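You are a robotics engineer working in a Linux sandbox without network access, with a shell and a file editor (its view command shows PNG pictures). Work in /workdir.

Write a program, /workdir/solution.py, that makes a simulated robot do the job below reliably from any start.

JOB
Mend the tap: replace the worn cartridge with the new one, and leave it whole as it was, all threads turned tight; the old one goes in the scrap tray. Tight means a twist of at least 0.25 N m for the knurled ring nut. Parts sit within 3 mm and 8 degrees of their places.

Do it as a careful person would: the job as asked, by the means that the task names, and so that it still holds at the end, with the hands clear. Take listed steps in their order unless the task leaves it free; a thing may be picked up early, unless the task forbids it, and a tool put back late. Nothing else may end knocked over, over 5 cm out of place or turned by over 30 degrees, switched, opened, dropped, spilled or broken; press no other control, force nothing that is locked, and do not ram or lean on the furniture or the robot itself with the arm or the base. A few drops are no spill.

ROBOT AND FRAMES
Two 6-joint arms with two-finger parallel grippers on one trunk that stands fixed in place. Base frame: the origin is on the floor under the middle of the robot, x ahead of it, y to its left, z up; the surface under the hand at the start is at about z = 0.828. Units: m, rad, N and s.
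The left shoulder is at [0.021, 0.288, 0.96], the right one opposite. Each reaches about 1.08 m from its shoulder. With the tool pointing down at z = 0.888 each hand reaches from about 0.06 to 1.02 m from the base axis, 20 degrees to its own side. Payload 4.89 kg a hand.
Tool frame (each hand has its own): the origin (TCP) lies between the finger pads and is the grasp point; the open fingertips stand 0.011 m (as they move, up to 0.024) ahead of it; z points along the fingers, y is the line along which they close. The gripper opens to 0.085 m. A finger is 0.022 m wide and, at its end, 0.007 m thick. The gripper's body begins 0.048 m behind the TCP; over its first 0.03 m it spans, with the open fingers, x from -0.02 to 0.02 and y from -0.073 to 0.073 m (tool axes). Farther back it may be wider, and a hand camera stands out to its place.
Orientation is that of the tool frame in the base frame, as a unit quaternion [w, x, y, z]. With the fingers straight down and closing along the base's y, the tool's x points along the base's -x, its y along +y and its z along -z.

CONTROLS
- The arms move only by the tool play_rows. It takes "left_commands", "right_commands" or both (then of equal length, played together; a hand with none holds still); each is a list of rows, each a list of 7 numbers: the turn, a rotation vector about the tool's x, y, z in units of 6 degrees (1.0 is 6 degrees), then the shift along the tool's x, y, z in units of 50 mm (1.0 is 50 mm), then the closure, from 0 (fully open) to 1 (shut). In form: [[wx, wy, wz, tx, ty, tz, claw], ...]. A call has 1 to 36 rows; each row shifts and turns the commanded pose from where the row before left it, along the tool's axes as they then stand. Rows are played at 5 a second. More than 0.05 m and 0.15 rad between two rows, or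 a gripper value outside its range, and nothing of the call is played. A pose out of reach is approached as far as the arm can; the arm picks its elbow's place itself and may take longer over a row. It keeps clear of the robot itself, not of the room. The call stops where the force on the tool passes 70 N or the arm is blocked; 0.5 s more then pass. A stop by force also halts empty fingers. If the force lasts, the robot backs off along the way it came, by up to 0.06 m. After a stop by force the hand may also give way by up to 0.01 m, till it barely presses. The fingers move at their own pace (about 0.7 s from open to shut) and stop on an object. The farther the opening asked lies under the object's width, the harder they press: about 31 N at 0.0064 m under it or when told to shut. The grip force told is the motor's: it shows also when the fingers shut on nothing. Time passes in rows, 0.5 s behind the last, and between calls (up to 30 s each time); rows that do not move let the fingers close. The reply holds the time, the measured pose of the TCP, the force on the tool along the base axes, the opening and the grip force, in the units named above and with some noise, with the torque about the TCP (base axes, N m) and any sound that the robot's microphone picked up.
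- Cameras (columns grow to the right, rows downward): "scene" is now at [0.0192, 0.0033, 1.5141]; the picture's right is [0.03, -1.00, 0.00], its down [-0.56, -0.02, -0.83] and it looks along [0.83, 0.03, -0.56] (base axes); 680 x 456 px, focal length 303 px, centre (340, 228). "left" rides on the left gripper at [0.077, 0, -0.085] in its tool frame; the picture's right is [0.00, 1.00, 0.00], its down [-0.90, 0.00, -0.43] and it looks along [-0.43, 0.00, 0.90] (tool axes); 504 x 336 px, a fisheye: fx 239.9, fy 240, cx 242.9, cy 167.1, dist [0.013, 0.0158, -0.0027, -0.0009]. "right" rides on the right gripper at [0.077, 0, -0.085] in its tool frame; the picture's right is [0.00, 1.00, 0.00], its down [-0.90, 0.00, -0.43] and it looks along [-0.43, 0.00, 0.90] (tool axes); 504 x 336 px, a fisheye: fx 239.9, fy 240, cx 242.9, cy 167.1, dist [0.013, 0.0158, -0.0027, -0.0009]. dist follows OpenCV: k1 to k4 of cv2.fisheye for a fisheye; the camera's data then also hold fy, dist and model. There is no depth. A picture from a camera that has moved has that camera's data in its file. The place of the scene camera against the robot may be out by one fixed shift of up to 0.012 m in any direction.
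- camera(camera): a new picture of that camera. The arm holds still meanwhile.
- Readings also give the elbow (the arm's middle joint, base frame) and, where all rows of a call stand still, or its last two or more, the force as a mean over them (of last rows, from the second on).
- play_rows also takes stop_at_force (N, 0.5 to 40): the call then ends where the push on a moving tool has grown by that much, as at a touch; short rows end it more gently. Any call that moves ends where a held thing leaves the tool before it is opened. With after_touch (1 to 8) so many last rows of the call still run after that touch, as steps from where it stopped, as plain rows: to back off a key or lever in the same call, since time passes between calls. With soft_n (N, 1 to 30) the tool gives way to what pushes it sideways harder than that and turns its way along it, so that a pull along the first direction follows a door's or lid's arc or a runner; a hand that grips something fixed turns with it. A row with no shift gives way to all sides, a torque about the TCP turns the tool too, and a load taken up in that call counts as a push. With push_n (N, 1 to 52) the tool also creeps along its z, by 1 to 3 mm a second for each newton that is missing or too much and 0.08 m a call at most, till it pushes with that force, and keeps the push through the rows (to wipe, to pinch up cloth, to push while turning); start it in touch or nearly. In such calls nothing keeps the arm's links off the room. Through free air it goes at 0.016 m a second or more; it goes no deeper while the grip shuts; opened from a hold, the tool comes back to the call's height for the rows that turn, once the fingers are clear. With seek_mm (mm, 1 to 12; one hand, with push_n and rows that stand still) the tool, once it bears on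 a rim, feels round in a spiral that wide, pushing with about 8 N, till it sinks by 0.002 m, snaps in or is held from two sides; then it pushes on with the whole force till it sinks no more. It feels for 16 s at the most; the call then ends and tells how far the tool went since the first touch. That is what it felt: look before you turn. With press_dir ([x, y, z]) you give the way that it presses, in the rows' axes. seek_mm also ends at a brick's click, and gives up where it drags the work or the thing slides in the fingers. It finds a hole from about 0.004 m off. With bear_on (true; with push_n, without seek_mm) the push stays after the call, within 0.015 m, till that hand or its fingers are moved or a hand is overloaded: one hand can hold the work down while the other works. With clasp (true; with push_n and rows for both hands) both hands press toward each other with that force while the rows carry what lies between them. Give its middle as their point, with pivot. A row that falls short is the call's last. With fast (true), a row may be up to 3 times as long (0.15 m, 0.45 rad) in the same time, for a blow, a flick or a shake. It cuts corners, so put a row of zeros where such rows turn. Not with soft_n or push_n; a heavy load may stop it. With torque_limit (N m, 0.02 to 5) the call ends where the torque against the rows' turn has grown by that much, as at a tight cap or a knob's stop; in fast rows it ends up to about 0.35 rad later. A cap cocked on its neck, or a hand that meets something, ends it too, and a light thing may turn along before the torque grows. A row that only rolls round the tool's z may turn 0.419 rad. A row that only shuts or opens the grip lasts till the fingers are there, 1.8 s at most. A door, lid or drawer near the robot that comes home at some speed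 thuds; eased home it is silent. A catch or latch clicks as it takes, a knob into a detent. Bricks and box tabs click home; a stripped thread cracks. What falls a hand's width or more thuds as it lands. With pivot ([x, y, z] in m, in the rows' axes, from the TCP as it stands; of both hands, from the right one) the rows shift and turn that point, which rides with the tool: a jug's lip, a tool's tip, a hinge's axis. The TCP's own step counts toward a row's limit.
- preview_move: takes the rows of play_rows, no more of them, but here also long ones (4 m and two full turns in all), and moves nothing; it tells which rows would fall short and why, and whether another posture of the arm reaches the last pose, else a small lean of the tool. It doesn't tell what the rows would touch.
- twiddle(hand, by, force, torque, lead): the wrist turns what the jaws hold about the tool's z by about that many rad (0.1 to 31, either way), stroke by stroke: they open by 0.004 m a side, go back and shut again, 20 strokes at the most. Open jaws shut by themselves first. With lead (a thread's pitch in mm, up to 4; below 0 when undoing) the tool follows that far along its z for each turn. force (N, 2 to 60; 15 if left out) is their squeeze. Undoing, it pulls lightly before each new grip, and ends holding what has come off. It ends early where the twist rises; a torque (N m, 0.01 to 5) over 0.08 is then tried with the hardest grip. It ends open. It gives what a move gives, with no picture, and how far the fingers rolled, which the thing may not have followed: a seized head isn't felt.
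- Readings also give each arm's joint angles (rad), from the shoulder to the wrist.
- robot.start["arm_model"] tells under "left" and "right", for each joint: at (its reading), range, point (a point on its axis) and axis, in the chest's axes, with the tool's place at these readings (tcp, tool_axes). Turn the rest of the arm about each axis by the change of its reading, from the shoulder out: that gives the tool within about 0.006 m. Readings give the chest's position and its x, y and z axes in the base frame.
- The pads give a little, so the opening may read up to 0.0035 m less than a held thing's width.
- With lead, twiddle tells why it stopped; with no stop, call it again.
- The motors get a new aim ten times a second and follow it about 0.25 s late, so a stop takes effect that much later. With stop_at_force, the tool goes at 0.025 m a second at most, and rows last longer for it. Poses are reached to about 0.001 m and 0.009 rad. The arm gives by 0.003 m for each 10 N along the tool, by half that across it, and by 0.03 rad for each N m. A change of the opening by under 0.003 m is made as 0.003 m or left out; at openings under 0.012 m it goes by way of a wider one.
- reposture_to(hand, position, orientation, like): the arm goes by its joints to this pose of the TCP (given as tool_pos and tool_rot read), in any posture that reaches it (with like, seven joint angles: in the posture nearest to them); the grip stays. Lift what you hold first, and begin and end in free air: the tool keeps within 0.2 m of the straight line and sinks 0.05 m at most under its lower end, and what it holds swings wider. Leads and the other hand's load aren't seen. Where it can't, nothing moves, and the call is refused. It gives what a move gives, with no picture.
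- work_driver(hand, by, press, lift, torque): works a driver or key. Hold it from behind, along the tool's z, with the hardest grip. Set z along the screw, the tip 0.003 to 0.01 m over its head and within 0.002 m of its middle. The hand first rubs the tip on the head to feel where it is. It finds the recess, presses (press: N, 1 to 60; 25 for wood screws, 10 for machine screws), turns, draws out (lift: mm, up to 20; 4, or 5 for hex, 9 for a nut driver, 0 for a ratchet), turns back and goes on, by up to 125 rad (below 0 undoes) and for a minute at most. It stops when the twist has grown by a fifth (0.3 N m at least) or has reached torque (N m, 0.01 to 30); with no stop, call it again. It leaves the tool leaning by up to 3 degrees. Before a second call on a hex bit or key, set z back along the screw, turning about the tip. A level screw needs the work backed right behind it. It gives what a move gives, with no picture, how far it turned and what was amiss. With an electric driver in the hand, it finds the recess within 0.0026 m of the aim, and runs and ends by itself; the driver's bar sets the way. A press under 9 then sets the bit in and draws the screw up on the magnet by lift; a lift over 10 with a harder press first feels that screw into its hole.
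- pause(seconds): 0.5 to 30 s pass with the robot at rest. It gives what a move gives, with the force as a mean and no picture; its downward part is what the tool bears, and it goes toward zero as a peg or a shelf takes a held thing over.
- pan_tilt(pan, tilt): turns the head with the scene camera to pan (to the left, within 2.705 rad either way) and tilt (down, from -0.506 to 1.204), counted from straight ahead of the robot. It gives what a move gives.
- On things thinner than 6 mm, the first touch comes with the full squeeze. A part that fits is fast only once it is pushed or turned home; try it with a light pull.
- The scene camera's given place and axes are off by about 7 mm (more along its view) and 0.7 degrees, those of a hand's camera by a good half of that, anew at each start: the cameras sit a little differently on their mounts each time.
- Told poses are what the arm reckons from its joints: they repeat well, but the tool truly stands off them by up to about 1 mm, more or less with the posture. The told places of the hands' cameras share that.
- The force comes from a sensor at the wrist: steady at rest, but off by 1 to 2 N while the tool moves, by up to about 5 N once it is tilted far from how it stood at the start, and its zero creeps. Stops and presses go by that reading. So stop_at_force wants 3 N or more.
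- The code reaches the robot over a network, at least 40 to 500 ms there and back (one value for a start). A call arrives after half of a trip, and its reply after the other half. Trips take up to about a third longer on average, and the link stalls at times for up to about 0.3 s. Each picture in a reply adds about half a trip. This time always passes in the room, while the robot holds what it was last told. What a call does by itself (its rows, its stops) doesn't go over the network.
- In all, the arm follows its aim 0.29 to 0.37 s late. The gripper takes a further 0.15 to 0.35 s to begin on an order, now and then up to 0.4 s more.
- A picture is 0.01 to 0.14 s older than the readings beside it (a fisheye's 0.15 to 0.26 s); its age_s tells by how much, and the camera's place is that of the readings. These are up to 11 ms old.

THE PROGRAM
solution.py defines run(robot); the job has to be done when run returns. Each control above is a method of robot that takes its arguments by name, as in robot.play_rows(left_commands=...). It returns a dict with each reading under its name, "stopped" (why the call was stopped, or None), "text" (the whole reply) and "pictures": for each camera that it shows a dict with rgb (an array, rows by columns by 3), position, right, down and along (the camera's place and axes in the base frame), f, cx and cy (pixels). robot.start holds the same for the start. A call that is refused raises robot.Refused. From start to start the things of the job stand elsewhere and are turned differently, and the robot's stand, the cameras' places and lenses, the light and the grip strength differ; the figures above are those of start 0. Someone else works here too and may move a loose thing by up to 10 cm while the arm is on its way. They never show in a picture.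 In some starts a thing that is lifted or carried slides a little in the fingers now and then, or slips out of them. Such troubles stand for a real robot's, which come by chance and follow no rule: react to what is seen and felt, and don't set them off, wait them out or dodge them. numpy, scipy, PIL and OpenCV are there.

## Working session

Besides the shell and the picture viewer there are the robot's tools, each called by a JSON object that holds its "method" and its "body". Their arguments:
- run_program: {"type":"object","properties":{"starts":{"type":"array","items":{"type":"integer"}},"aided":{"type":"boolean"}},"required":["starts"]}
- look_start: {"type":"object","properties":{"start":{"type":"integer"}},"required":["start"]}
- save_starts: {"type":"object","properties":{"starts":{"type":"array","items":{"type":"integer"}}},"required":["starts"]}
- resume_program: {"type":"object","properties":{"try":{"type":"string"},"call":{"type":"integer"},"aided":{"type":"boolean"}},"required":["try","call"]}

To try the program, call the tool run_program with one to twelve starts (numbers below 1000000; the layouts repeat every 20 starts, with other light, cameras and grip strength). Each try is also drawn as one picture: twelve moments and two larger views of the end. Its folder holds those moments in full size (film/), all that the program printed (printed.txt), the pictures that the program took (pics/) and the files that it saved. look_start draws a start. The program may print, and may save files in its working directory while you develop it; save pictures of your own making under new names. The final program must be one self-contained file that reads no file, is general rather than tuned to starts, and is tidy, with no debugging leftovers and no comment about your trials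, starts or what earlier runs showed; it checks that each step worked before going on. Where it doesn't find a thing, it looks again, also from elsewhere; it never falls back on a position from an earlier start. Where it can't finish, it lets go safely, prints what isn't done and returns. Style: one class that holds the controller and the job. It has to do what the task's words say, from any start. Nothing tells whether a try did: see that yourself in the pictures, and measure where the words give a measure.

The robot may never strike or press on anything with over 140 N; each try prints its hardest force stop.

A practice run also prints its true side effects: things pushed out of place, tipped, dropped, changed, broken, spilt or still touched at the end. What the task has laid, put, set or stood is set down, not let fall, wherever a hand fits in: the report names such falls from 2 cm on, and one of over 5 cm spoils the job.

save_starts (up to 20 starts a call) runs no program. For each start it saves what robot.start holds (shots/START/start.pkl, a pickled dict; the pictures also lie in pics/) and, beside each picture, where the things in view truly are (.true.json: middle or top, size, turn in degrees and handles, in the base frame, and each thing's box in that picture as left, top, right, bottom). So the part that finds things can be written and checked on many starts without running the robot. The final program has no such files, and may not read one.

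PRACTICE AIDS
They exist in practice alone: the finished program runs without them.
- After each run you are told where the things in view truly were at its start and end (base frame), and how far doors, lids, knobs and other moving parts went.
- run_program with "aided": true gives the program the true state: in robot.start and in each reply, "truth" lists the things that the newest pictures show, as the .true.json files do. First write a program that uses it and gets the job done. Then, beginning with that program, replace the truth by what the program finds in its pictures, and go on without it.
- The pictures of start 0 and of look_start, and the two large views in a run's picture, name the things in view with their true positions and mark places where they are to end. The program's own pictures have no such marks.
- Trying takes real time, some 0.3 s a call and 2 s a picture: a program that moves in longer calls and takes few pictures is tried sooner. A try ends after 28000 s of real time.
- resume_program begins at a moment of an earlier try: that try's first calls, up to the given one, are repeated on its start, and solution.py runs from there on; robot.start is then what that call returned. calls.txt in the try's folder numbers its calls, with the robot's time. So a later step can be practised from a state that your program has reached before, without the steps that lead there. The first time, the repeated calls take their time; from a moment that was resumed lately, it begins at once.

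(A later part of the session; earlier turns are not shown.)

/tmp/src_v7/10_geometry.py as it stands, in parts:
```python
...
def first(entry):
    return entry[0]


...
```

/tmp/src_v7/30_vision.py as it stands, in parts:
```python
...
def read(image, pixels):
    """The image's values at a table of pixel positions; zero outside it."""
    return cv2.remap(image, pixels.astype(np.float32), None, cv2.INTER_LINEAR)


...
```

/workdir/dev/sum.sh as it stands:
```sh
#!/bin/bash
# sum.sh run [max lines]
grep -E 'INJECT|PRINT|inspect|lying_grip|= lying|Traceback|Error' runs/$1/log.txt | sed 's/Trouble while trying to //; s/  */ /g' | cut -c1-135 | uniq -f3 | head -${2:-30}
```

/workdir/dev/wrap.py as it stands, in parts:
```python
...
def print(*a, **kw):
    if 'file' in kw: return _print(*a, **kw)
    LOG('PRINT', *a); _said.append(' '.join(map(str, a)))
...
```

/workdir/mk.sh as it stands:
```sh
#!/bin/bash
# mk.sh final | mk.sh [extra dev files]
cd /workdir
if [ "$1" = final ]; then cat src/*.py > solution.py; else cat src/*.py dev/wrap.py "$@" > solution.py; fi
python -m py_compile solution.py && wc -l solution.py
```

```bash
cd /workdir && awk '$1>=150 && $1<=222' runs/036_start48/log.txt | cut -c1-165; python dev/events.py runs/036_start48 | grep -i "nut\|tap mid\|worn" | cut -c1-200 | tail -12
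```

```text
151 t357   . l 5 stop_a=8 at [ 719.  -107.9  991.7] F [-0.1  0.1 -1.6] Tz 0.0 w49.6  
152 t359   . l 2 stop_a=10 at [ 719.1 -107.2 1016. ] F [ 0.   0.2 -0.8] Tz 0.01 w38.9 the held thing left the tool; the  
152 t359   > note_slip left
154 t364    . l 26 stop_a=6 at [ 718.9 -107.2 1016. ] F [-0.1  0.5  0. ] Tz 0.0 w12.0 the force on the tool changed by a 
155 t366    !! the nut slid in the fingers
155 t366  PRINT Trouble while trying to off nut: the nut slid in the fingers
156 t368  . l 1 stop_a=18 at [ 718.8 -107.4 1041.9] F [-0.3 -0.3 -0.8] Tz 0.0 w27.5  
156 t368  > pick_up left nut
156 t368   > find left nut
158 t371     . l 1 at [ 718.6 -107.6 1051. ] F [-0.4  0.3 -0.9] Tz 0.0 w85.3  
159 t374     . l 8 at [ 720.8  -77.7 1057.9] F [ 0.1  0.  -0.1] Tz -0.02 w85.3  
162 t380     . l 15 at [ 692.9 -122.2 1056.5] F [ 0.2  0.1 -0.6] Tz 0.05 w85.3  
164 t381    = inspect left nut at [ 719.2 -107.7  961. ] q0.43 err [0.  0.2 0.5] yaw -96.3 tilt 1.3/0 cpu2
166 t387   . l 4 at [ 719.1 -108.2 1052.2] F [-0.4 -0.1  0.3] Tz 0.02 w65.1  
168 t389   = measure nut True q0.38 err [-0.1  0.1  0.5] yaw -96.3 tilt 1.3/0 cpu0
169 t391   . l 1 at [ 718.8 -107.8 1031.5] F [-0.4  0.   0.1] Tz 0.02 w65.1  
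170 t394   . l 2 stop_a=8 at [ 719.1 -108.4  981.1] F [-0.4  0.1  0. ] Tz 0.03 w65.1  
172 t398   . l 5 stop_a=8 at [ 719.4 -108.5  981.1] F [-1.7  0.8 -0.1] Tz 0.02 w48.7 the force on the tool changed by a 
173 t400   !! the nut does not come free
173 t400  PRINT Trouble while trying to off nut: the nut does not come free
174 t403  . l 2 stop_a=18 at [ 718.9 -108.5 1036.2] F [-0.4 -0.1 -0.6] Tz 0.0 w64.9  
174 t403  > pick_up left nut
176 t405   . l 1 at [ 719.1 -108.5 1051.2] F [ 0.   0.5 -0.5] Tz 0.01 w64.9  
177 t408   . l 7 at [ 718.8 -107.6 1052.5] F [-0.4 -0.4 -0.5] Tz 0.0 w64.9  
179 t409   = measure tap True q0.64 err [-0.6  0.3  0.5] yaw -0.0 tilt 0.0/0 cpu0
180 t411   . l 1 at [ 718.8 -107.8 1031.2] F [0.  0.1 0.2] Tz 0.02 w64.9  
181 t414   . l 2 stop_a=8 at [ 719.  -107.6  981.3] F [-0.1 -0.3  0. ] Tz 0.02 w64.9  
182 t417   > unscrew left
184 t422    . l 16 at [ 719.2 -107.4  980. ] F [ 0.3 -0.1  0. ] Tz 0.0 w65.1  
186 t428    . l 11 torque=0.3 at [ 719.2 -107.9  979.7] F [ 1.4 -5.2  0.2] Tz 0.04 w49.6  
188 t433    . l 8 at [ 719.  -107.3  979.3] F [-0.5 -0.2  0.2] Tz 0.0 w65.5  
190 t444    . l 36 torque=0.7 at [ 718.9 -108.1  980. ] F [ 3.9 -7.5 -0.1] Tz 0.02 w49.6  
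192 t450    . l 18 at [ 718.5 -105.9  979.8] F [ 0.3  0.  -0.2] Tz 0.02 w65.5  
193 t451    . l 1 at [ 718.2 -107.1  979.7] F [-0.4  0.2  0.2] Tz 0.01 w65.5  
194 t452    . l 1 at [ 719.3 -108.2  979.5] F [-0.3  0.7 -0.1] Tz 0.02 w65.5  
196 t457   . l 5 stop_a=8 at [ 719.1 -108.2  991.2] F [ 0.1  0.1 -0.9] Tz 0.01 w48.7  
197 t459   . l 2 stop_a=10 at [ 719.3 -107.4 1015.6] F [ 0.1  0.  -0.7] Tz 0.0 w48.7  
198 t461   . l 2 stop_a=10 at [ 719.2 -108.2 1039.3] F [ 0.1 -0.2 -1.3] Tz 0.02 w48.7  
198 t461  > put_down left
199 t462   . l 1 at [ 719.5 -108.6 1052.7] F [-0.3  0.1 -0.2] Tz 0.01 w48.7  
200 t466   . l 16 at [ 623.8  179.5 1051.3] F [-0.1 -0.1 -0.4] Tz 0.02 w48.7  
201 t468   . l 2 at [ 624.9  179.3 1017.9] F [-0.9  0.3  0.2] Tz 0.02 w48.7  
203 t469   = measure_grip left nut q0.44 grip [ 0.8  0.6 21.1] [-0.3 -0. ] err [-0.4  0.1  1. ] yaw 40.7 tilt 0.1/0 PRIOR [-0.5 -0.2  0.1] yaw 40.7 tilt 0.0/0 cpu0
203 t469   = measure parts tray True q0.75 err [1.4 1.1 0.5] yaw -1.5 tilt 0.0/0 cpu0
204 t472   . l 4 at [625.6 163.2 956.6] F [-0.1  0.1 -0.5] Tz 0.0 w48.7  
205 t474   . l 7 at [625.7 163.2 882.1] F [0.2 0.  0. ] Tz 0.01 w48.3  
206 t477   . l 19 stop_a=3.5 at [625.9 163.4 861.9] F [-0.2 -0.5  1.4] Tz 0.01 w48.3 the force on the tool changed by a 
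208 t481   . l 4 at [625.7 163.1 901.6] F [ 0.   0.3 -0.3] Tz 0.02 w64.9  
209 t482   . l 1 at [625.8 163.3 932. ] F [-0.3  0.  -0.5] Tz 0.01 w64.9  
211 t483   = measure nut True q0.59 err [ 0.6 -0.   0. ] yaw 41.5 tilt 0.0/0 cpu0
212 t487  . l 2 stop_a=18 at [625.7 163.5 987.2] F [-0.3 -0.1 -0.6] Tz 0.01 w64.9  
214 t490   . l 2 at [ 625.6  163.3 1052.1] F [-0.1 -0.1 -0.3] Tz 0.01 w84.8  
215 t492   . l 7 at [ 705.5  -81.6 1056.3] F [1.2 0.4 0.2] Tz -0.05 w84.8  
218 t498   . l 12 at [ 692.3 -121.1 1055.8] F [0.8 0.6 0. ] Tz 0.01 w84.8  
220 t499  = inspect left nut at [ 718.9 -107.6  961. ] q0.00 err [  93.9 -271.6  129. ] yaw 39.0 tilt 0.0/0 cpu2
220 t499  ABSENT nut 0.00 dz 8.0 tilt 0
220 t499  > pick_up right worn cartridge
220 t499   > find right worn cartridge
222 t505     . l 3 at [ 685.4 -114.1 1168.3] F [ 0.7  0.2 -0.8] Tz 0.04 w84.8  
  t 357-359 knurled ring nut [0.719, -0.108, 0.977, 7.0, 0] -> [0.719, -0.108, 0.965, 8.0, 0] | in L [ 0.  -0.1 14.7] 36 -> [-0.1 -0.7 51. ] 37 w 0.0389
  t 472-474 knurled ring nut [0.625, 0.164, 0.942, -128.0, 0] -> [0.625, 0.164, 0.86, -129.0, 0] | in L [ 0.9  0.6 14.6] -111 -> [ 1.   0.6 22.1] -113 w 0.0483
  t 554-558 worn cartridge [0.717, -0.107, 1.023, -101.0, 0] -> [0.704, -0.357, 1.024, -99.0, 15] | in R [ 3.8  0.6 29.1] -126 -> [ 3.7  1.9 28.6] -126 w 0.0229
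  t 561-563 worn cartridge [0.706, -0.356, 0.989, -99.0, 14] -> [0.713, -0.352, 0.965, -100.0, 0] | in R [ 3.7  1.3 29.4] -126 -> [ 3.1  1.1 28.7] -126 w 0.0229
```

```bash
cd /workdir && ./mk.sh && cat > dev/judge.py <<'E'
import sys,json,glob,re,numpy as np
for run in sys.argv[1:]:
    L=[json.loads(l) for l in open(run+'/truth.jsonl')]; first={}; last={}
    for r in L:
        for k,v in r['things'].items(): first.setdefault(k,v); last[k]=v
    out=[]
    for k in ('cover dome','tap lever','spare mixer tap','scrap tray','tap parts tray'):
        a,b=np.array(first[k]),np.array(last[k]); out.append('%s %.0fmm %.0fdeg'%(k.split()[-1][:5],1e3*np.linalg.norm(a[:3]-b[:3]),abs((a[3]-b[3]+180)%360-180) if 'dome' not in k else 0))
    w,s=np.array(last['worn cartridge']),np.array(last['scrap tray']); out.append('worn %.0fmm z%.3f'%(1e3*np.linalg.norm(w[:2]-s[:2]),w[2]))
    log=open(run+'/log.txt').read()
    print(run.split('/')[-1],'|'.join(out),'t%.0f'%L[-1]['t']); 
    for m in re.findall(r'(\d+) t\s*\d+\s+PRINT (?:Trouble while trying to )?(.*)',log):
        if 'mended' not in m[1]: print('     ',*m)
E
```

```text
1515 solution.py
```

{"method": "run_program", "body": {"starts": [50,51,52,53,54,55,56,57,58,59,60,61], "aided": true}}

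```text
start 50: the program ran to its end; ended at 644 s after 329 calls; force stops 0; side effects: none; picture: runs/037_start50/film.png
truly, at the start (base frame, m): spare mixer tap middle [0.579, -0.041, 0.895], turned -65.0 degrees; new cartridge middle [0.528, 0.145, 0.868], turned 158.0 degrees; cover dome middle [0.607, -0.028, 0.964], turned -65.0 degrees; tap lever middle [0.578, -0.042, 0.999], turned -65.0 degrees; scrap tray top [0.508, -0.296, 0.832], turned -82.0 degrees; tap parts tray middle [0.554, 0.247, 0.834], turned -86.0 degrees; scrap tray middle [0.508, -0.296, 0.843], turned -82.0 degrees; measuring jug middle [0.79, 0.27, 0.9], turned 110.0 degrees; rechargeable battery middle [0.73, -0.25, 0.853], turned -80.0 degrees; rechargeable battery middle [0.75, -0.215, 0.853], turned -80.0 degrees
truly, at the end (base frame, m): spare mixer tap middle [0.579, -0.041, 0.895], turned -65.0 degrees; cover dome middle [0.607, -0.028, 0.964], turned -65.0 degrees; tap lever middle [0.578, -0.042, 0.999], turned -64.0 degrees; worn cartridge middle [0.508, -0.296, 0.868], turned -53.0 degrees; scrap tray top [0.508, -0.296, 0.832], turned -82.0 degrees; mixer tap leaflet middle [0.576, 0.698, 0.961], turned -87.0 degrees
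truly, parts that move: scent diffuser mist button slides from 0 (shut) to 3 (open) mm: -0 at the start, -0 to -0 on the way, -0 at the end; battery tester test button slides from 0 (shut) to 3 (open) mm: -0 at the start, -0 to -0 on the way, -0 at the end; ultraviolet box lid turns from 0 (shut) to 100 (open) degrees: -0 at the start, -0 to -0 on the way, -0 at the end; ultraviolet box start button slides from 0 (shut) to 3 (open) mm: -0 at the start, -0 to -0 on the way, -0 at the end; top centre bench drawer slides from 0 (shut) to 380 (open) mm: 0 at the start, 0 to 0 on the way, 0 at the end; wax warmer heat dial turns from 0 (shut) to 180 (open) degrees: 0 at the start, 0 to 0 on the way, 0 at the end; ultrasonic cleaner start button slides from 0 (shut) to 3 (open) mm: -0 at the start, -0 to -0 on the way, -0 at the end; middle centre bench drawer slides from 0 (shut) to 380 (open) mm: 0 at the start, 0 to 0 on the way, 0 at the end
t 643.6 calls 329 cpu 39 troubles 0 The tap is mended.

start 51: the program ran to its end; ended at 667 s after 330 calls; force stops 0; side effects: none; picture: runs/037_start51/film.png
truly, at the start (base frame, m): spare mixer tap middle [0.504, -0.056, 0.895], turned -117.0 degrees; new cartridge middle [0.484, 0.132, 0.868], turned 77.0 degrees; cover dome middle [0.532, -0.069, 0.964], turned -117.0 degrees; tap lever middle [0.503, -0.055, 0.999], turned -117.0 degrees; scrap tray top [0.546, -0.292, 0.832], turned -82.0 degrees; scrap tray middle [0.546, -0.292, 0.843], turned -82.0 degrees; battery tester test button middle [0.696, -0.334, 0.851], slid to -0.0 (shut 0.0, open 0.003); rechargeable battery middle [0.68, -0.25, 0.853], turned -80.0 degrees; rechargeable battery middle [0.7, -0.215, 0.853], turned -80.0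 degrees; battery tester middle [0.73, -0.33, 0.848], turned -84.0 degrees; ultraviolet box lid middle [0.734, -0.53, 0.885], turned to -0.0 degrees (shut 0.0, open 100.0); ultraviolet box middle [0.716, -0.53, 0.853], turned -90.0 degrees; rinsing cup middle [0.8, -0.17, 0.874], turned -90.0 degrees; ultraviolet box start button middle [0.663, -0.61, 0.861], slid to -0.0 (shut 0.0, open 0.003); tap parts tray middle [0.512, 0.208, 0.834], turned -94.0 degrees; silver ring middle [0.68, -0.09, 0.832], turned -90.0 degrees
truly, at the end (base frame, m): spare mixer tap middle [0.504, -0.056, 0.895], turned -116.0 degrees; cover dome middle [0.532, -0.069, 0.964], turned -116.0 degrees; tap lever middle [0.502, -0.056, 0.999], turned -115.0 degrees; worn cartridge middle [0.547, -0.29, 0.868], turned -111.0 degrees; scrap tray top [0.546, -0.292, 0.832], turned -82.0 degrees; mixer tap leaflet middle [0.531, 0.653, 0.961], turned -90.0 degrees
truly, parts that move: battery tester test button slides from 0 (shut) to 3 (open) mm: -0 at the start, -0 to -0 on the way, -0 at the end; ultraviolet box lid turns from 0 (shut) to 100 (open) degrees: -0 at the start, -0 to -0 on the way, -0 at the end; ultraviolet box start button slides from 0 (shut) to 3 (open) mm: -0 at the start, -0 to -0 on the way, -0 at the end; top centre bench drawer slides from 0 (shut) to 380 (open) mm: 0 at the start, 0 to 0 on the way, 0 at the end; wax warmer heat dial turns from 0 (shut) to 180 (open) degrees: 0 at the start, 0 to 0 on the way, 0 at the end; middle centre bench drawer slides from 0 (shut) to 380 (open) mm: 0 at the start, 0 to 0 on the way, 0 at the end; top right bench drawer slides from 0 (shut) to 380 (open) mm: 0 at the start, 0 to 0 on the way, 0 at the end
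t 667.0 calls 330 cpu 39 troubles 0 The tap is mended.

start 52: the program ran to its end; ended at 825 s after 331 calls; force stops 0; side effects: none; picture: runs/037_start52/film.png
truly, at the start (base frame, m): spare mixer tap middle [0.613, 0.008, 0.895], turned -71.0 degrees; new cartridge middle [0.595, 0.217, 0.868], turned 36.0 degrees; cover dome middle [0.642, 0.018, 0.964], turned -71.0 degrees; tap lever middle [0.611, 0.008, 0.999], turned -71.0 degrees; scrap tray top [0.597, -0.205, 0.832], turned -122.0 degrees; scrap tray middle [0.597, -0.205, 0.843], turned -122.0 degrees; tap parts tray middle [0.614, 0.29, 0.834], turned -90.0 degrees; rechargeable battery middle [0.78, -0.2, 0.853], turned -80.0 degrees; reading glasses middle [0.81, 0.1, 0.849], turned -78.0 degrees; rechargeable battery middle [0.8, -0.165, 0.853], turned -80.0 degrees; measuring jug middle [0.84, 0.32, 0.9], turned 110.0 degrees; battery tester test button middle [0.796, -0.284, 0.851], slid to -0.0 (shut 0.0, open 0.003)
truly, at the end (base frame, m): spare mixer tap middle [0.613, 0.008, 0.895], turned -72.0 degrees; cover dome middle [0.642, 0.018, 0.964], turned -76.0 degrees; tap lever middle [0.611, 0.008, 0.999], turned -72.0 degrees; worn cartridge middle [0.597, -0.204, 0.868], turned -62.0 degrees; scrap tray top [0.597, -0.205, 0.832], turned -122.0 degrees
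truly, parts that move: battery tester test button slides from 0 (shut) to 3 (open) mm: -0 at the start, -0 to -0 on the way, -0 at the end; ultraviolet box lid turns from 0 (shut) to 100 (open) degrees: -0 at the start, -0 to -0 on the way, -0 at the end; top right bench drawer slides from 0 (shut) to 380 (open) mm: 0 at the start, 0 to 0 on the way, 0 at the end; ultraviolet box start button slides from 0 (shut) to 3 (open) mm: -0 at the start, -0 to -0 on the way, -0 at the end; top centre bench drawer slides from 0 (shut) to 380 (open) mm: 0 at the start, 0 to 0 on the way, 0 at the end; wax warmer heat dial turns from 0 (shut) to 180 (open) degrees: 0 at the start, 0 to 0 on the way, 0 at the end; ultrasonic cleaner start button slides from 0 (shut) to 3 (open) mm: -0 at the start, -0 to -0 on the way, -0 at the end
t 824.3 calls 331 cpu 41 troubles 0 The tap is mended.

start 53: the program ran to its end; ended at 714 s after 325 calls; force stops 0; side effects: none; picture: runs/037_start53/film.png
truly, at the start (base frame, m): spare mixer tap middle [0.525, -0.046, 0.895], turned -88.0 degrees; new cartridge middle [0.606, 0.16, 0.868], turned -132.0 degrees; cover dome middle [0.556, -0.045, 0.964], turned -88.0 degrees; tap lever middle [0.524, -0.046, 0.999], turned -88.0 degrees; scrap tray top [0.577, -0.284, 0.832], turned -101.0 degrees; scrap tray middle [0.577, -0.284, 0.843], turned -101.0 degrees; tap parts tray middle [0.56, 0.258, 0.834], turned -93.0 degrees; rechargeable battery middle [0.73, -0.25, 0.853], turned -80.0 degrees; battery tester test button middle [0.746, -0.334, 0.851], slid to -0.0 (shut 0.0, open 0.003); rechargeable battery middle [0.75, -0.215, 0.853], turned -80.0 degrees; reading glasses middle [0.76, 0.05, 0.849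], turned -78.0 degrees; battery tester middle [0.78, -0.33, 0.848], turned -84.0 degrees
truly, at the end (base frame, m): spare mixer tap middle [0.526, -0.046, 0.895], turned -88.0 degrees; cover dome middle [0.556, -0.045, 0.964], turned -87.0 degrees; tap lever middle [0.524, -0.046, 0.999], turned -88.0 degrees; worn cartridge middle [0.58, -0.285, 0.868], turned -101.0 degrees; scrap tray top [0.577, -0.284, 0.832], turned -101.0 degrees; mixer tap leaflet middle [0.561, 0.729, 0.961], turned -87.0 degrees
truly, parts that move: battery tester test button slides from 0 (shut) to 3 (open) mm: -0 at the start, -0 to -0 on the way, -0 at the end; ultraviolet box lid turns from 0 (shut) to 100 (open) degrees: -0 at the start, -0 to -0 on the way, -0 at the end; ultraviolet box start button slides from 0 (shut) to 3 (open) mm: -0 at the start, -0 to -0 on the way, -0 at the end; top centre bench drawer slides from 0 (shut) to 380 (open) mm: 0 at the start, 0 to 0 on the way, 0 at the end; wax warmer heat dial turns from 0 (shut) to 180 (open) degrees: 0 at the start, 0 to 0 on the way, 0 at the end; middle centre bench drawer slides from 0 (shut) to 380 (open) mm: 0 at the start, 0 to 0 on the way, 0 at the end; top right bench drawer slides from 0 (shut) to 380 (open) mm: 0 at the start, 0 to 0 on the way, 0 at the end
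t 713.4 calls 325 cpu 39 troubles 0 The tap is mended.

start 54: the program ran to its end; ended at 655 s after 327 calls; force stops 0; side effects: none; picture: runs/037_start54/film.png
truly, at the start (base frame, m): spare mixer tap middle [0.612, -0.063, 0.895], turned -67.0 degrees; new cartridge middle [0.64, 0.149, 0.868], turned -55.0 degrees; cover dome middle [0.641, -0.051, 0.964], turned -67.0 degrees; tap lever middle [0.611, -0.063, 0.999], turned -67.0 degrees; scrap tray top [0.591, -0.298, 0.832], turned -72.0 degrees; scrap tray middle [0.591, -0.298, 0.843], turned -72.0 degrees; battery tester test button middle [0.796, -0.334, 0.851], slid to -0.0 (shut 0.0, open 0.003); rechargeable battery middle [0.78, -0.25, 0.853], turned -80.0 degrees; ultraviolet box lid middle [0.834, -0.53, 0.885], turned to -0.0 degrees (shut 0.0, open 100.0); battery tester middle [0.83, -0.33, 0.848], turned -84.0 degrees; ultraviolet box middle [0.816, -0.53, 0.853], turned -90.0 degrees; rechargeable battery middle [0.8, -0.215, 0.853], turned -80.0 degrees; ultraviolet box start button middle [0.763, -0.61, 0.861], slid to -0.0 (shut 0.0, open 0.003)
truly, at the end (base frame, m): spare mixer tap middle [0.613, -0.063, 0.895], turned -67.0 degrees; cover dome middle [0.641, -0.051, 0.964], turned -68.0 degrees; tap lever middle [0.611, -0.063, 0.999], turned -68.0 degrees; worn cartridge middle [0.593, -0.299, 0.868], turned -73.0 degrees; scrap tray top [0.591, -0.298, 0.832], turned -72.0 degrees; mixer tap leaflet middle [0.604, 0.65, 0.961], turned -89.0 degrees
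truly, parts that move: battery tester test button slides from 0 (shut) to 3 (open) mm: -0 at the start, -0 to -0 on the way, -0 at the end; ultraviolet box lid turns from 0 (shut) to 100 (open) degrees: -0 at the start, -0 to -0 on the way, -0 at the end; ultraviolet box start button slides from 0 (shut) to 3 (open) mm: -0 at the start, -0 to -0 on the way, -0 at the end; scent diffuser mist button slides from 0 (shut) to 3 (open) mm: -0 at the start, -0 to -0 on the way, -0 at the end; top right bench drawer slides from 0 (shut) to 380 (open) mm: 0 at the start, 0 to 0 on the way, 0 at the end; top centre bench drawer slides from 0 (shut) to 380 (open) mm: 0 at the start, 0 to 0 on the way, 0 at the end; wax warmer heat dial turns from 0 (shut) to 180 (open) degrees: 0 at the start, 0 to 0 on the way, 0 at the end; middle centre bench drawer slides from 0 (shut) to 380 (open) mm: 0 at the start, 0 to 0 on the way, 0 at the end
t 654.8 calls 327 cpu 39 troubles 0 The tap is mended.

start 55: the program ran to its end; ended at 683 s after 329 calls; force stops 0; side effects: none; picture: runs/037_start55/film.png
truly, at the start (base frame, m): spare mixer tap middle [0.543, 0.042, 0.895], turned -113.0 degrees; new cartridge middle [0.575, 0.265, 0.868], turned -19.0 degrees; cover dome middle [0.572, 0.03, 0.964], turned -113.0 degrees; tap lever middle [0.542, 0.042, 0.999], turned -113.0 degrees; scrap tray top [0.547, -0.194, 0.832], turned -104.0 degrees; tap parts tray middle [0.58, 0.337, 0.834], turned -91.0 degrees; reading glasses middle [0.76, 0.15, 0.849], turned -78.0 degrees; measuring jug middle [0.79, 0.37, 0.9], turned 110.0 degrees; scrap tray middle [0.547, -0.194, 0.843], turned -104.0 degrees
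truly, at the end (base frame, m): spare mixer tap middle [0.543, 0.042, 0.895], turned -113.0 degrees; cover dome middle [0.572, 0.03, 0.964], turned -113.0 degrees; tap lever middle [0.542, 0.043, 0.999], turned -113.0 degrees; worn cartridge middle [0.548, -0.194, 0.868], turned -105.0 degrees; scrap tray top [0.547, -0.194, 0.832], turned -104.0 degrees; mixer tap leaflet middle [0.554, 0.782, 0.961], turned -92.0 degrees
truly, parts that move: battery tester test button slides from 0 (shut) to 3 (open) mm: -0 at the start, -0 to -0 on the way, -0 at the end; ultraviolet box lid turns from 0 (shut) to 100 (open) degrees: -0 at the start, -0 to -0 on the way, -0 at the end; ultraviolet box start button slides from 0 (shut) to 3 (open) mm: -0 at the start, -0 to -0 on the way, -0 at the end; top right bench drawer slides from 0 (shut) to 380 (open) mm: 0 at the start, 0 to 0 on the way, 0 at the end; wax warmer heat dial turns from 0 (shut) to 180 (open) degrees: 0 at the start, 0 to 0 on the way, 0 at the end; top centre bench drawer slides from 0 (shut) to 380 (open) mm: 0 at the start, 0 to 0 on the way, 0 at the end; middle centre bench drawer slides from 0 (shut) to 380 (open) mm: 0 at the start, 0 to 0 on the way, 0 at the end
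t 682.9 calls 329 cpu 39 troubles 0 The tap is mended.

start 56: the program ran to its end; ended at 1273 s after 563 calls; force stops 0; side effects: none; picture: runs/037_start56/film.png
truly, at the start (base frame, m): spare mixer tap middle [0.559, 0.025, 0.895], turned -88.0 degrees; new cartridge middle [0.498, 0.203, 0.868], turned -92.0 degrees; cover dome middle [0.59, 0.026, 0.964], turned -88.0 degrees; tap lever middle [0.557, 0.025, 0.999], turned -88.0 degrees; scrap tray top [0.548, -0.219, 0.832], turned -86.0 degrees; tap parts tray middle [0.552, 0.281, 0.834], turned -92.0 degrees; scrap tray middle [0.548, -0.219, 0.843], turned -86.0 degrees; measuring jug middle [0.79, 0.32, 0.9], turned 110.0 degrees; reading glasses middle [0.76, 0.1, 0.849], turned -78.0 degrees
truly, at the end (base frame, m): spare mixer tap middle [0.559, 0.025, 0.895], turned -88.0 degrees; cover dome middle [0.59, 0.026, 0.964], turned -86.0 degrees; tap lever middle [0.557, 0.025, 0.999], turned -88.0 degrees; worn cartridge middle [0.549, -0.217, 0.868], turned -87.0 degrees; scrap tray top [0.548, -0.219, 0.832], turned -86.0 degrees; mixer tap leaflet middle [0.56, 0.718, 0.961], turned -95.0 degrees
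truly, parts that move: battery tester test button slides from 0 (shut) to 3 (open) mm: -0 at the start, -0 to -0 on the way, -0 at the end; ultraviolet box lid turns from 0 (shut) to 100 (open) degrees: -0 at the start, -0 to -0 on the way, -0 at the end; top right bench drawer slides from 0 (shut) to 380 (open) mm: 0 at the start, 0 to 0 on the way, 0 at the end; top centre bench drawer slides from 0 (shut) to 380 (open) mm: 0 at the start, 0 to 0 on the way, 0 at the end; wax warmer heat dial turns from 0 (shut) to 180 (open) degrees: 0 at the start, 0 to 0 on the way, 0 at the end; middle centre bench drawer slides from 0 (shut) to 380 (open) mm: 0 at the start, 0 to 0 on the way, 0 at the end; ultrasonic cleaner start button slides from 0 (shut) to 3 (open) mm: -0 at the start, -0 to -0 on the way, -0 at the end
t 1273.1 calls 563 cpu 185 troubles 3 The tap is mended.

start 57: the program ran to its end; ended at 756 s after 333 calls; force stops 0; side effects: none; picture: runs/037_start57/film.png
truly, at the start (base frame, m): spare mixer tap middle [0.612, -0.028, 0.895], turned -46.0 degrees; new cartridge middle [0.612, 0.165, 0.868], turned 142.0 degrees; cover dome middle [0.634, -0.007, 0.964], turned -46.0 degrees; tap lever middle [0.611, -0.03, 0.999], turned -46.0 degrees; scrap tray top [0.592, -0.284, 0.832], turned -90.0 degrees; tap parts tray middle [0.598, 0.247, 0.834], turned -92.0 degrees
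truly, at the end (base frame, m): spare mixer tap middle [0.612, -0.028, 0.895], turned -46.0 degrees; cover dome middle [0.634, -0.007, 0.964], turned -46.0 degrees; tap lever middle [0.61, -0.029, 0.999], turned -47.0 degrees; worn cartridge middle [0.592, -0.285, 0.868], turned -58.0 degrees; scrap tray top [0.592, -0.284, 0.832], turned -90.0 degrees
truly, parts that move: battery tester test button slides from 0 (shut) to 3 (open) mm: -0 at the start, -0 to -0 on the way, -0 at the end; ultraviolet box lid turns from 0 (shut) to 100 (open) degrees: -0 at the start, -0 to -0 on the way, -0 at the end; ultraviolet box start button slides from 0 (shut) to 3 (open) mm: -0 at the start, -0 to -0 on the way, -0 at the end; top right bench drawer slides from 0 (shut) to 380 (open) mm: 0 at the start, 0 to 0 on the way, 0 at the end; top centre bench drawer slides from 0 (shut) to 380 (open) mm: 0 at the start, 0 to 0 on the way, 0 at the end; wax warmer heat dial turns from 0 (shut) to 180 (open) degrees: 0 at the start, 0 to 0 on the way, 0 at the end; middle centre bench drawer slides from 0 (shut) to 380 (open) mm: 0 at the start, 0 to 0 on the way, 0 at the end
t 755.6 calls 333 cpu 42 troubles 0 The tap is mended.

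start 58: the program ran to its end; ended at 760 s after 373 calls; force stops 0; side effects: none; picture: runs/037_start58/film.png
truly, at the start (base frame, m): spare mixer tap middle [0.732, 0.045, 0.895], turned -103.0 degrees; new cartridge middle [0.647, 0.239, 0.868], turned -127.0 degrees; cover dome middle [0.762, 0.038, 0.964], turned -103.0 degrees; tap lever middle [0.73, 0.045, 0.999], turned -103.0 degrees; scrap tray top [0.775, -0.183, 0.832], turned -79.0 degrees
truly, at the end (base frame, m): spare mixer tap middle [0.732, 0.045, 0.895], turned -103.0 degrees; cover dome middle [0.762, 0.038, 0.964], turned -103.0 degrees; tap lever middle [0.73, 0.046, 0.999], turned -104.0 degrees; worn cartridge middle [0.775, -0.183, 0.868], turned -110.0 degrees; scrap tray top [0.775, -0.183, 0.832], turned -79.0 degrees
truly, parts that move: battery tester test button slides from 0 (shut) to 3 (open) mm: -0 at the start, -0 to -0 on the way, -0 at the end; scent diffuser mist button slides from 0 (shut) to 3 (open) mm: -0 at the start, -0 to -0 on the way, -0 at the end; ultraviolet box lid turns from 0 (shut) to 100 (open) degrees: -0 at the start, -0 to -0 on the way, -0 at the end; ultraviolet box start button slides from 0 (shut) to 3 (open) mm: -0 at the start, -0 to -0 on the way, -0 at the end; top centre bench drawer slides from 0 (shut) to 380 (open) mm: 0 at the start, 0 to 0 on the way, 0 at the end; wax warmer heat dial turns from 0 (shut) to 180 (open) degrees: 0 at the start, 0 to 0 on the way, 0 at the end; middle centre bench drawer slides from 0 (shut) to 380 (open) mm: 0 at the start, 0 to 0 on the way, 0 at the end; top right bench drawer slides from 0 (shut) to 380 (open) mm: 0 at the start, 0 to 0 on the way, 0 at the end
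t 760.1 calls 373 cpu 41 troubles 2 The tap is mended.

start 59: the program ran to its end; ended at 731 s after 315 calls; force stops 0; side effects: none; picture: runs/037_start59/film.png
truly, at the start (base frame, m): spare mixer tap middle [0.653, 0.095, 0.895], turned -80.0 degrees; new cartridge middle [0.756, 0.247, 0.868], turned -6.0 degrees; cover dome middle [0.683, 0.1, 0.964], turned -80.0 degrees; tap lever middle [0.651, 0.095, 0.999], turned -80.0 degrees; scrap tray top [0.652, -0.16, 0.832], turned -63.0 degrees; scrap tray middle [0.652, -0.16, 0.843], turned -63.0 degrees
truly, at the end (base frame, m): spare mixer tap middle [0.653, 0.095, 0.895], turned -80.0 degrees; cover dome middle [0.683, 0.1, 0.964], turned -79.0 degrees; tap lever middle [0.651, 0.095, 0.999], turned -79.0 degrees; worn cartridge middle [0.653, -0.159, 0.868], turned -94.0 degrees; scrap tray top [0.652, -0.16, 0.832], turned -63.0 degrees
truly, parts that move: battery tester test button slides from 0 (shut) to 3 (open) mm: -0 at the start, -0 to -0 on the way, -0 at the end; ultraviolet box lid turns from 0 (shut) to 100 (open) degrees: -0 at the start, -0 to -0 on the way, -0 at the end; top right bench drawer slides from 0 (shut) to 380 (open) mm: 0 at the start, 0 to 0 on the way, 0 at the end; wax warmer heat dial turns from 0 (shut) to 180 (open) degrees: 0 at the start, 0 to 0 on the way, 0 at the end; top centre bench drawer slides from 0 (shut) to 380 (open) mm: 0 at the start, 0 to 0 on the way, 0 at the end; middle centre bench drawer slides from 0 (shut) to 380 (open) mm: 0 at the start, 0 to 0 on the way, 0 at the end; ultrasonic cleaner start button slides from 0 (shut) to 3 (open) mm: -0 at the start, -0 to -0 on the way, -0 at the end
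t 730.5 calls 315 cpu 42 troubles 0 The tap is mended.

start 60: the program ran to its end; ended at 695 s after 332 calls; force stops 0; side effects: none; picture: runs/037_start60/film.png
truly, at the start (base frame, m): spare mixer tap middle [0.641, -0.061, 0.895], turned -92.0 degrees; new cartridge middle [0.626, 0.15, 0.868], turned 168.0 degrees; cover dome middle [0.672, -0.062, 0.964], turned -92.0 degrees; tap lever middle [0.639, -0.061, 0.999], turned -92.0 degrees; scrap tray top [0.573, -0.257, 0.832], turned -104.0 degrees; tap parts tray middle [0.621, 0.234, 0.834], turned -82.0 degrees
truly, at the end (base frame, m): spare mixer tap middle [0.641, -0.061, 0.895], turned -92.0 degrees; cover dome middle [0.672, -0.062, 0.964], turned -92.0 degrees; tap lever middle [0.639, -0.061, 0.999], turned -92.0 degrees; worn cartridge middle [0.574, -0.256, 0.868], turned -105.0 degrees; scrap tray top [0.573, -0.257, 0.832], turned -104.0 degrees
truly, parts that move: scent diffuser lid turns from 0 (shut) to 110 (open) degrees: -0 at the start, -0 to -0 on the way, -0 at the end; scent diffuser mist button slides from 0 (shut) to 3 (open) mm: -0 at the start, -0 to -0 on the way, -0 at the end; battery tester test button slides from 0 (shut) to 3 (open) mm: -0 at the start, -0 to -0 on the way, -0 at the end; ultraviolet box lid turns from 0 (shut) to 100 (open) degrees: -0 at the start, -0 to -0 on the way, -0 at the end; top right bench drawer slides from 0 (shut) to 380 (open) mm: 0 at the start, 0 to 0 on the way, 0 at the end; wax warmer heat dial turns from 0 (shut) to 180 (open) degrees: 0 at the start, 0 to 0 on the way, 0 at the end; top centre bench drawer slides from 0 (shut) to 380 (open) mm: 0 at the start, 0 to 0 on the way, 0 at the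 end; ultrasonic cleaner start button slides from 0 (shut) to 3 (open) mm: -0 at the start, -0 to -0 on the way, -0 at the end
t 694.8 calls 332 cpu 38 troubles 0 The tap is mended.

start 61: the program ran to its end; ended at 688 s after 317 calls; force stops 0; side effects: none; picture: runs/037_start61/film.png
truly, at the start (base frame, m): spare mixer tap middle [0.739, 0.056, 0.895], turned -65.0 degrees; new cartridge middle [0.748, 0.244, 0.868], turned -97.0 degrees; cover dome middle [0.766, 0.069, 0.964], turned -65.0 degrees; tap lever middle [0.737, 0.055, 0.999], turned -65.0 degrees; scrap tray top [0.757, -0.202, 0.832], turned -68.0 degrees; tap parts tray middle [0.694, 0.322, 0.834], turned -93.0 degrees
truly, at the end (base frame, m): spare mixer tap middle [0.739, 0.056, 0.895], turned -65.0 degrees; cover dome middle [0.766, 0.069, 0.964], turned -68.0 degrees; tap lever middle [0.737, 0.055, 0.999], turned -65.0 degrees; worn cartridge middle [0.759, -0.203, 0.868], turned -68.0 degrees; scrap tray top [0.757, -0.202, 0.832], turned -68.0 degrees
truly, parts that move: battery tester test button slides from 0 (shut) to 3 (open) mm: -0 at the start, -0 to -0 on the way, -0 at the end; ultraviolet box lid turns from 0 (shut) to 100 (open) degrees: -0 at the start, -0 to -0 on the way, -0 at the end; ultraviolet box start button slides from 0 (shut) to 3 (open) mm: -0 at the start, -0 to -0 on the way, -0 at the end; top centre bench drawer slides from 0 (shut) to 380 (open) mm: 0 at the start, 0 to 0 on the way, 0 at the end; scent diffuser mist button slides from 0 (shut) to 3 (open) mm: -0 at the start, -0 to -0 on the way, -0 at the end; wax warmer heat dial turns from 0 (shut) to 180 (open) degrees: 0 at the start, 0 to 0 on the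 way, 0 at the end; middle centre bench drawer slides from 0 (shut) to 380 (open) mm: 0 at the start, 0 to 0 on the way, 0 at the end; top right bench drawer slides from 0 (shut) to 380 (open) mm: 0 at the start, 0 to 0 on the way, 0 at the end
t 688.0 calls 317 cpu 40 troubles 0 The tap is mended.
```

```bash
cd /workdir && python dev/judge.py runs/037_*
```

```text
037_start50 dome 0mm 0deg|lever 0mm 1deg|tap 0mm 0deg|tray 0mm 0deg|tray 0mm 0deg|worn 0mm z0.868 t644
037_start51 dome 0mm 0deg|lever 1mm 2deg|tap 0mm 1deg|tray 0mm 0deg|tray 0mm 0deg|worn 2mm z0.868 t667
037_start52 dome 0mm 0deg|lever 0mm 1deg|tap 0mm 1deg|tray 0mm 0deg|tray 0mm 0deg|worn 1mm z0.868 t824
037_start53 dome 0mm 0deg|lever 0mm 0deg|tap 1mm 0deg|tray 0mm 0deg|tray 0mm 0deg|worn 3mm z0.868 t713
037_start54 dome 0mm 0deg|lever 0mm 1deg|tap 1mm 0deg|tray 0mm 0deg|tray 0mm 0deg|worn 2mm z0.868 t655
037_start55 dome 0mm 0deg|lever 1mm 0deg|tap 0mm 0deg|tray 0mm 0deg|tray 0mm 0deg|worn 1mm z0.868 t683
037_start56 dome 0mm 0deg|lever 0mm 0deg|tap 0mm 0deg|tray 0mm 0deg|tray 1mm 0deg|worn 2mm z0.868 t1273
      304 press on the lever: the lever slipped out of the fingers
      417 press on the lever: the lever is not where it was
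      509 press on the lever: the lever slipped out of the fingers
037_start57 dome 0mm 0deg|lever 1mm 1deg|tap 0mm 0deg|tray 0mm 0deg|tray 0mm 0deg|worn 1mm z0.868 t756
037_start58 dome 0mm 0deg|lever 1mm 1deg|tap 0mm 0deg|tray 0mm 0deg|tray 0mm 0deg|worn 0mm z0.868 t760
      141 take off the ring nut: the nut slipped out of the fingers
      159 take off the ring nut: the nut does not come free
037_start59 dome 0mm 0deg|lever 0mm 1deg|tap 0mm 0deg|tray 0mm 0deg|tray 0mm 0deg|worn 1mm z0.868 t730
037_start60 dome 0mm 0deg|lever 0mm 0deg|tap 0mm 0deg|tray 0mm 0deg|tray 0mm 0deg|worn 1mm z0.868 t695
037_start61 dome 0mm 0deg|lever 0mm 0deg|tap 0mm 0deg|tray 0mm 0deg|tray 0mm 0deg|worn 2mm z0.868 t688
```

```bash
cd /workdir && dev/sum.sh 037_start56 | cut -c1-150; python dev/events.py runs/037_start56 | grep lever | cut -c1-200 | tail -14; awk '$1>=294 && $1<=304' runs/037_start56/log.txt | cut -c1-150;  awk '$1>=408 && $1<=418' runs/037_start56/log.txt | cut -c1-150; awk '$1>=500 && $1<=509' runs/037_start56/log.txt | cut -c1-150
```

```text
304 t638 PRINT press on the lever: the lever slipped out of the fingers
315 t659 = inspect left lever at [557.1 25.6 998. ] q0.22 err [-34.9 -62.2 154.9] yaw 85.4 tilt 44.0/21 cpu7
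334 t701 = inspect left lever at [649.8 109.6 848. ] q0.35 err [ 1.6 -15.5 -12.1] yaw -153.2 tilt 167.0/21 cpu23
350 t749 = inspect left lever at [505.8 221.6 848. ] q0.38 err [-111.7 60.6 -12.2] yaw 144.7 tilt 89.3/21 cpu30
366 t811 = inspect left lever at [633.8 61.6 848. ] q0.44 err [ 14.4 -25. -14.5] yaw -122.2 tilt 157.8/21 cpu24
366 t811 > lying_grip left lever
417 t940 PRINT press on the lever: the lever is not where it was
434 t974 = inspect left lever at [434.3 214. 843. ] q0.39 err [-111. 16. -0.6] yaw 94.5 tilt 74.0/176 cpu31
454 t1038 = inspect left lever at [553.8 245.6 848. ] q0.65 err [-0.3 -0.4 0.5] yaw -0.5 tilt 177.9/176 cpu11
454 t1038 > lying_grip left lever
509 t1163 PRINT press on the lever: the lever slipped out of the fingers
527 t1195 = inspect left lever at [528.6 208.3 847. ] q0.56 err [-0.1 0.4 0.4] yaw -0.2 tilt 1.0/0 cpu11
563 t1273 PRINT The tap is mended.
  t 632-636 tap lever [0.528, 0.351, 1.044, -91.0, 0] -> [0.62, 0.081, 0.865, -84.0, 22] | in L [32.   0.6  8.4] -90 -> [-33.2  30.2 187.3] -86 w 0.0213
  t 860-867 tap lever [0.621, 0.082, 1.045, -84.0, 21] -> [0.569, 0.182, 1.148, 159.0, 78] | in L [ 26.3 -16.7  24. ] -59 -> [ 26.8 -16.8  23.4] -86 w 0.0417
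  t 877-880 tap lever [0.569, 0.182, 1.148, 159.0, 78] -> [0.569, 0.185, 1.147, 163.0, 77] | in R [ 14.1 -27.5  22. ] 74 -> [ 14.6 -27.7  26.7] 78 w 0.0417
  t 894-898 tap lever [0.571, 0.109, 1.163, 163.0, 77] -> [0.539, 0.254, 1.025, -99.0, 153] | in R [ 14.9 -27.7  27. ] 78 -> [ 15.  -27.5  26.7] 144 w 0.0417
  t 902-904 tap lever [0.539, 0.254, 1.025, -99.0, 153] -> [0.546, 0.254, 1.034, -78.0, 175] | in R [ 14.5 -27.9  26.2] 144 -> [ 14.5 -27.5  26.6] 147 w 0.0417
  t 908-911 tap lever [0.545, 0.243, 0.866, -95.0, 175] -> [0.544, 0.243, 0.853, -95.0, 178] | in R [ 14.6 -27.7  27. ] 147 -> [ 15.  -26.9  25.5] 147 w 0.0411
  t 911-912 tap lever [0.544, 0.243, 0.853, -95.0, 178] -> [0.545, 0.244, 0.846, -93.0, 176] | in R [ 15.  -26.9  25.5] 147 -> [ 11.7 -28.3  31.9] 149 w 0.0576
  t 1072-1080 tap lever [0.546, 0.243, 1.027, -93.0, 176] -> [0.555, 0.161, 1.204, -179.0, 101] | in L [-0.5 33.1 24.9] 1 -> [-0.  32.9 32.1] 7 w 0.0405
  t 1091-1094 tap lever [0.555, 0.161, 1.204, -179.0, 101] -> [0.555, 0.162, 1.204, -176.0, 101] | in R [-29.9  -0.4  -8.4] 86 -> [-30.3  -0.3  -7. ] 89 w 0.0417
  t 1108-1112 tap lever [0.562, 0.083, 1.219, -175.0, 102] -> [0.523, 0.209, 1.057, -92.0, 19] | in R [-29.5  -0.4  -8. ] 90 -> [-30.8  -0.2  -5.1] 90 w 0.0417
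  t 1116-1118 tap lever [0.522, 0.21, 1.056, -92.0, 18] -> [0.527, 0.211, 1.045, -92.0, 4] | in R [-30.7  -0.3  -4.7] 90 -> [-30.9  -0.4  -5. ] 90 w 0.0417
  t 1125-1127 tap lever [0.527, 0.21, 0.85, -92.0, 4] -> [0.529, 0.21, 0.849, -92.0, 0] | in R [-30.1  -0.5  -5.4] 90 -> [-28.6  -0.5  -3.8] 90 w 0.0576
  t 1158-1160 tap lever [0.529, 0.21, 0.861, -92.0, 0] -> [0.543, 0.209, 0.849, -94.0, 0] | in L [32.5 -0.3  7.7] -89 -> [19.  -0.7 44.6] -91 w 0.0252
295 t618     = measure lever True q0.68 err [-0.3 -0.5  0.5] yaw -0.1 tilt 0.0/0 cpu0
296 t619     . l 1 at [560.2 349.7 906.7] F [-0.2 -0.8 -1.2] Tz 0.01 w58.0  
297 t622     . l 2 stop_a=8 at [560.5 349.6 857.4] F [-0.3 -0.4 -1.2] Tz 0.0 w58.0  
299 t626     . l 5 stop_a=20 at [560.4 349.6 869.2] F [-0.2 -0.3 -2.8] Tz -0.01 w41.7  
300 t628     . l 2 stop_a=10 at [560.4 349.8 893.4] F [-0.6 -0.5 -2.9] Tz -0.01 w41.7  
301 t630     . l 2 stop_a=10 at [560.2 349.8 917.8] F [-0.3 -0.2 -2.9] Tz -0.01 w41.7  
302 t632    . l 7 at [ 560.   349.8 1052.5] F [-0.2 -0.2 -3. ] Tz -0.03 w41.7  
303 t636    . l 17 at [ 587.9   48.9 1052.2] F [-0.5  0.4 -1.4] Tz -0.01 w21.3 the held thing left the tool; the  thud
303 t636    > note_slip left
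304 t638     !! the lever slipped out of the fingers
304 t638  PRINT Trouble while trying to press on the lever: the lever slipped out of the fingers
408 t924     . r 5 at [ 467.6  211.7 1168. ] F [ 0.2 -1.2  1.4] Tz 0.03 w57.6  
409 t929     . r 23 at [ 335.7 -661.2 1267.4] F [0.7 0.1 0.5] Tz -0.01 w57.6  
410 t930     . r 1 at [ 329.6 -659.8 1267.5] F [0.5 0.2 0.9] Tz 0.0 w57.6  
411 t933     . l 12 at [ 441.5  258.1 1052.1] F [ 0.7  0.3 -1.9] Tz 0.0 w58.0  
412 t935     . l 4 at [442.5 258.8 932.4] F [ 0.4  0.1 -1.2] Tz -0.02 w58.0  
414 t936     = measure lever True q0.27 err [-110.8  -29.9    3.5] yaw 92.8 tilt 0.0/176 cpu1
415 t939     . l 1 at [433.9 246.7 931.7] F [ 0.2  0.2 -2.2] Tz 0.0 w58.0  
417 t940     = measure lever False q0.35 err [-110.8  -29.9    3.5] yaw 92.8 tilt 0.0/176 cpu1
417 t940     !! the lever is not where it was
417 t940  PRINT Trouble while trying to press on the lever: the lever is not where it was
418 t945  . l 2 stop_a=18 at [433.9 246.6 986.6] F [ 0.  -0.1 -2. ] Tz -0.01 w58.0  
418 t945  > press_on lever
418 t945   > offer left lever
418 t945    > pick_up left lever
418 t945     > find left lever
500 t1147     . l 14 at [ 563.3  207.9 1051.7] F [ 0.2  0.7 -1.3] Tz 0.0 w57.1  
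501 t1149     . l 3 at [564.4 208.7 931.5] F [ 0.2  0.1 -1. ] Tz 0.01 w57.1  
503 t1150     = measure lever True q0.65 err [-0.1  0.   0.5] yaw -1.0 tilt 0.0/0 cpu0
504 t1151     . l 1 at [560.8 208.5 907.3] F [ 0.5  0.5 -0.8] Tz 0.02 w57.1  
505 t1154     . l 2 stop_a=8 at [561.5 208.7 857.3] F [ 0.   0.4 -1.1] Tz 0.0 w57.1  
507 t1158     . l 5 stop_a=20 at [561.4 208.5 868.8] F [ 0.5  0.5 -3. ] Tz -0.02 w41.7  
508 t1160     . l 2 stop_a=10 at [561.7 208.6 893.7] F [-0.1  0.8 -2. ] Tz -0.01 w25.2 the held thing left the tool; the  
508 t1160     > note_slip left
509 t1163      !! the lever slipped out of the fingers
509 t1163  PRINT Trouble while trying to press on the lever: the lever slipped out of the fingers
```

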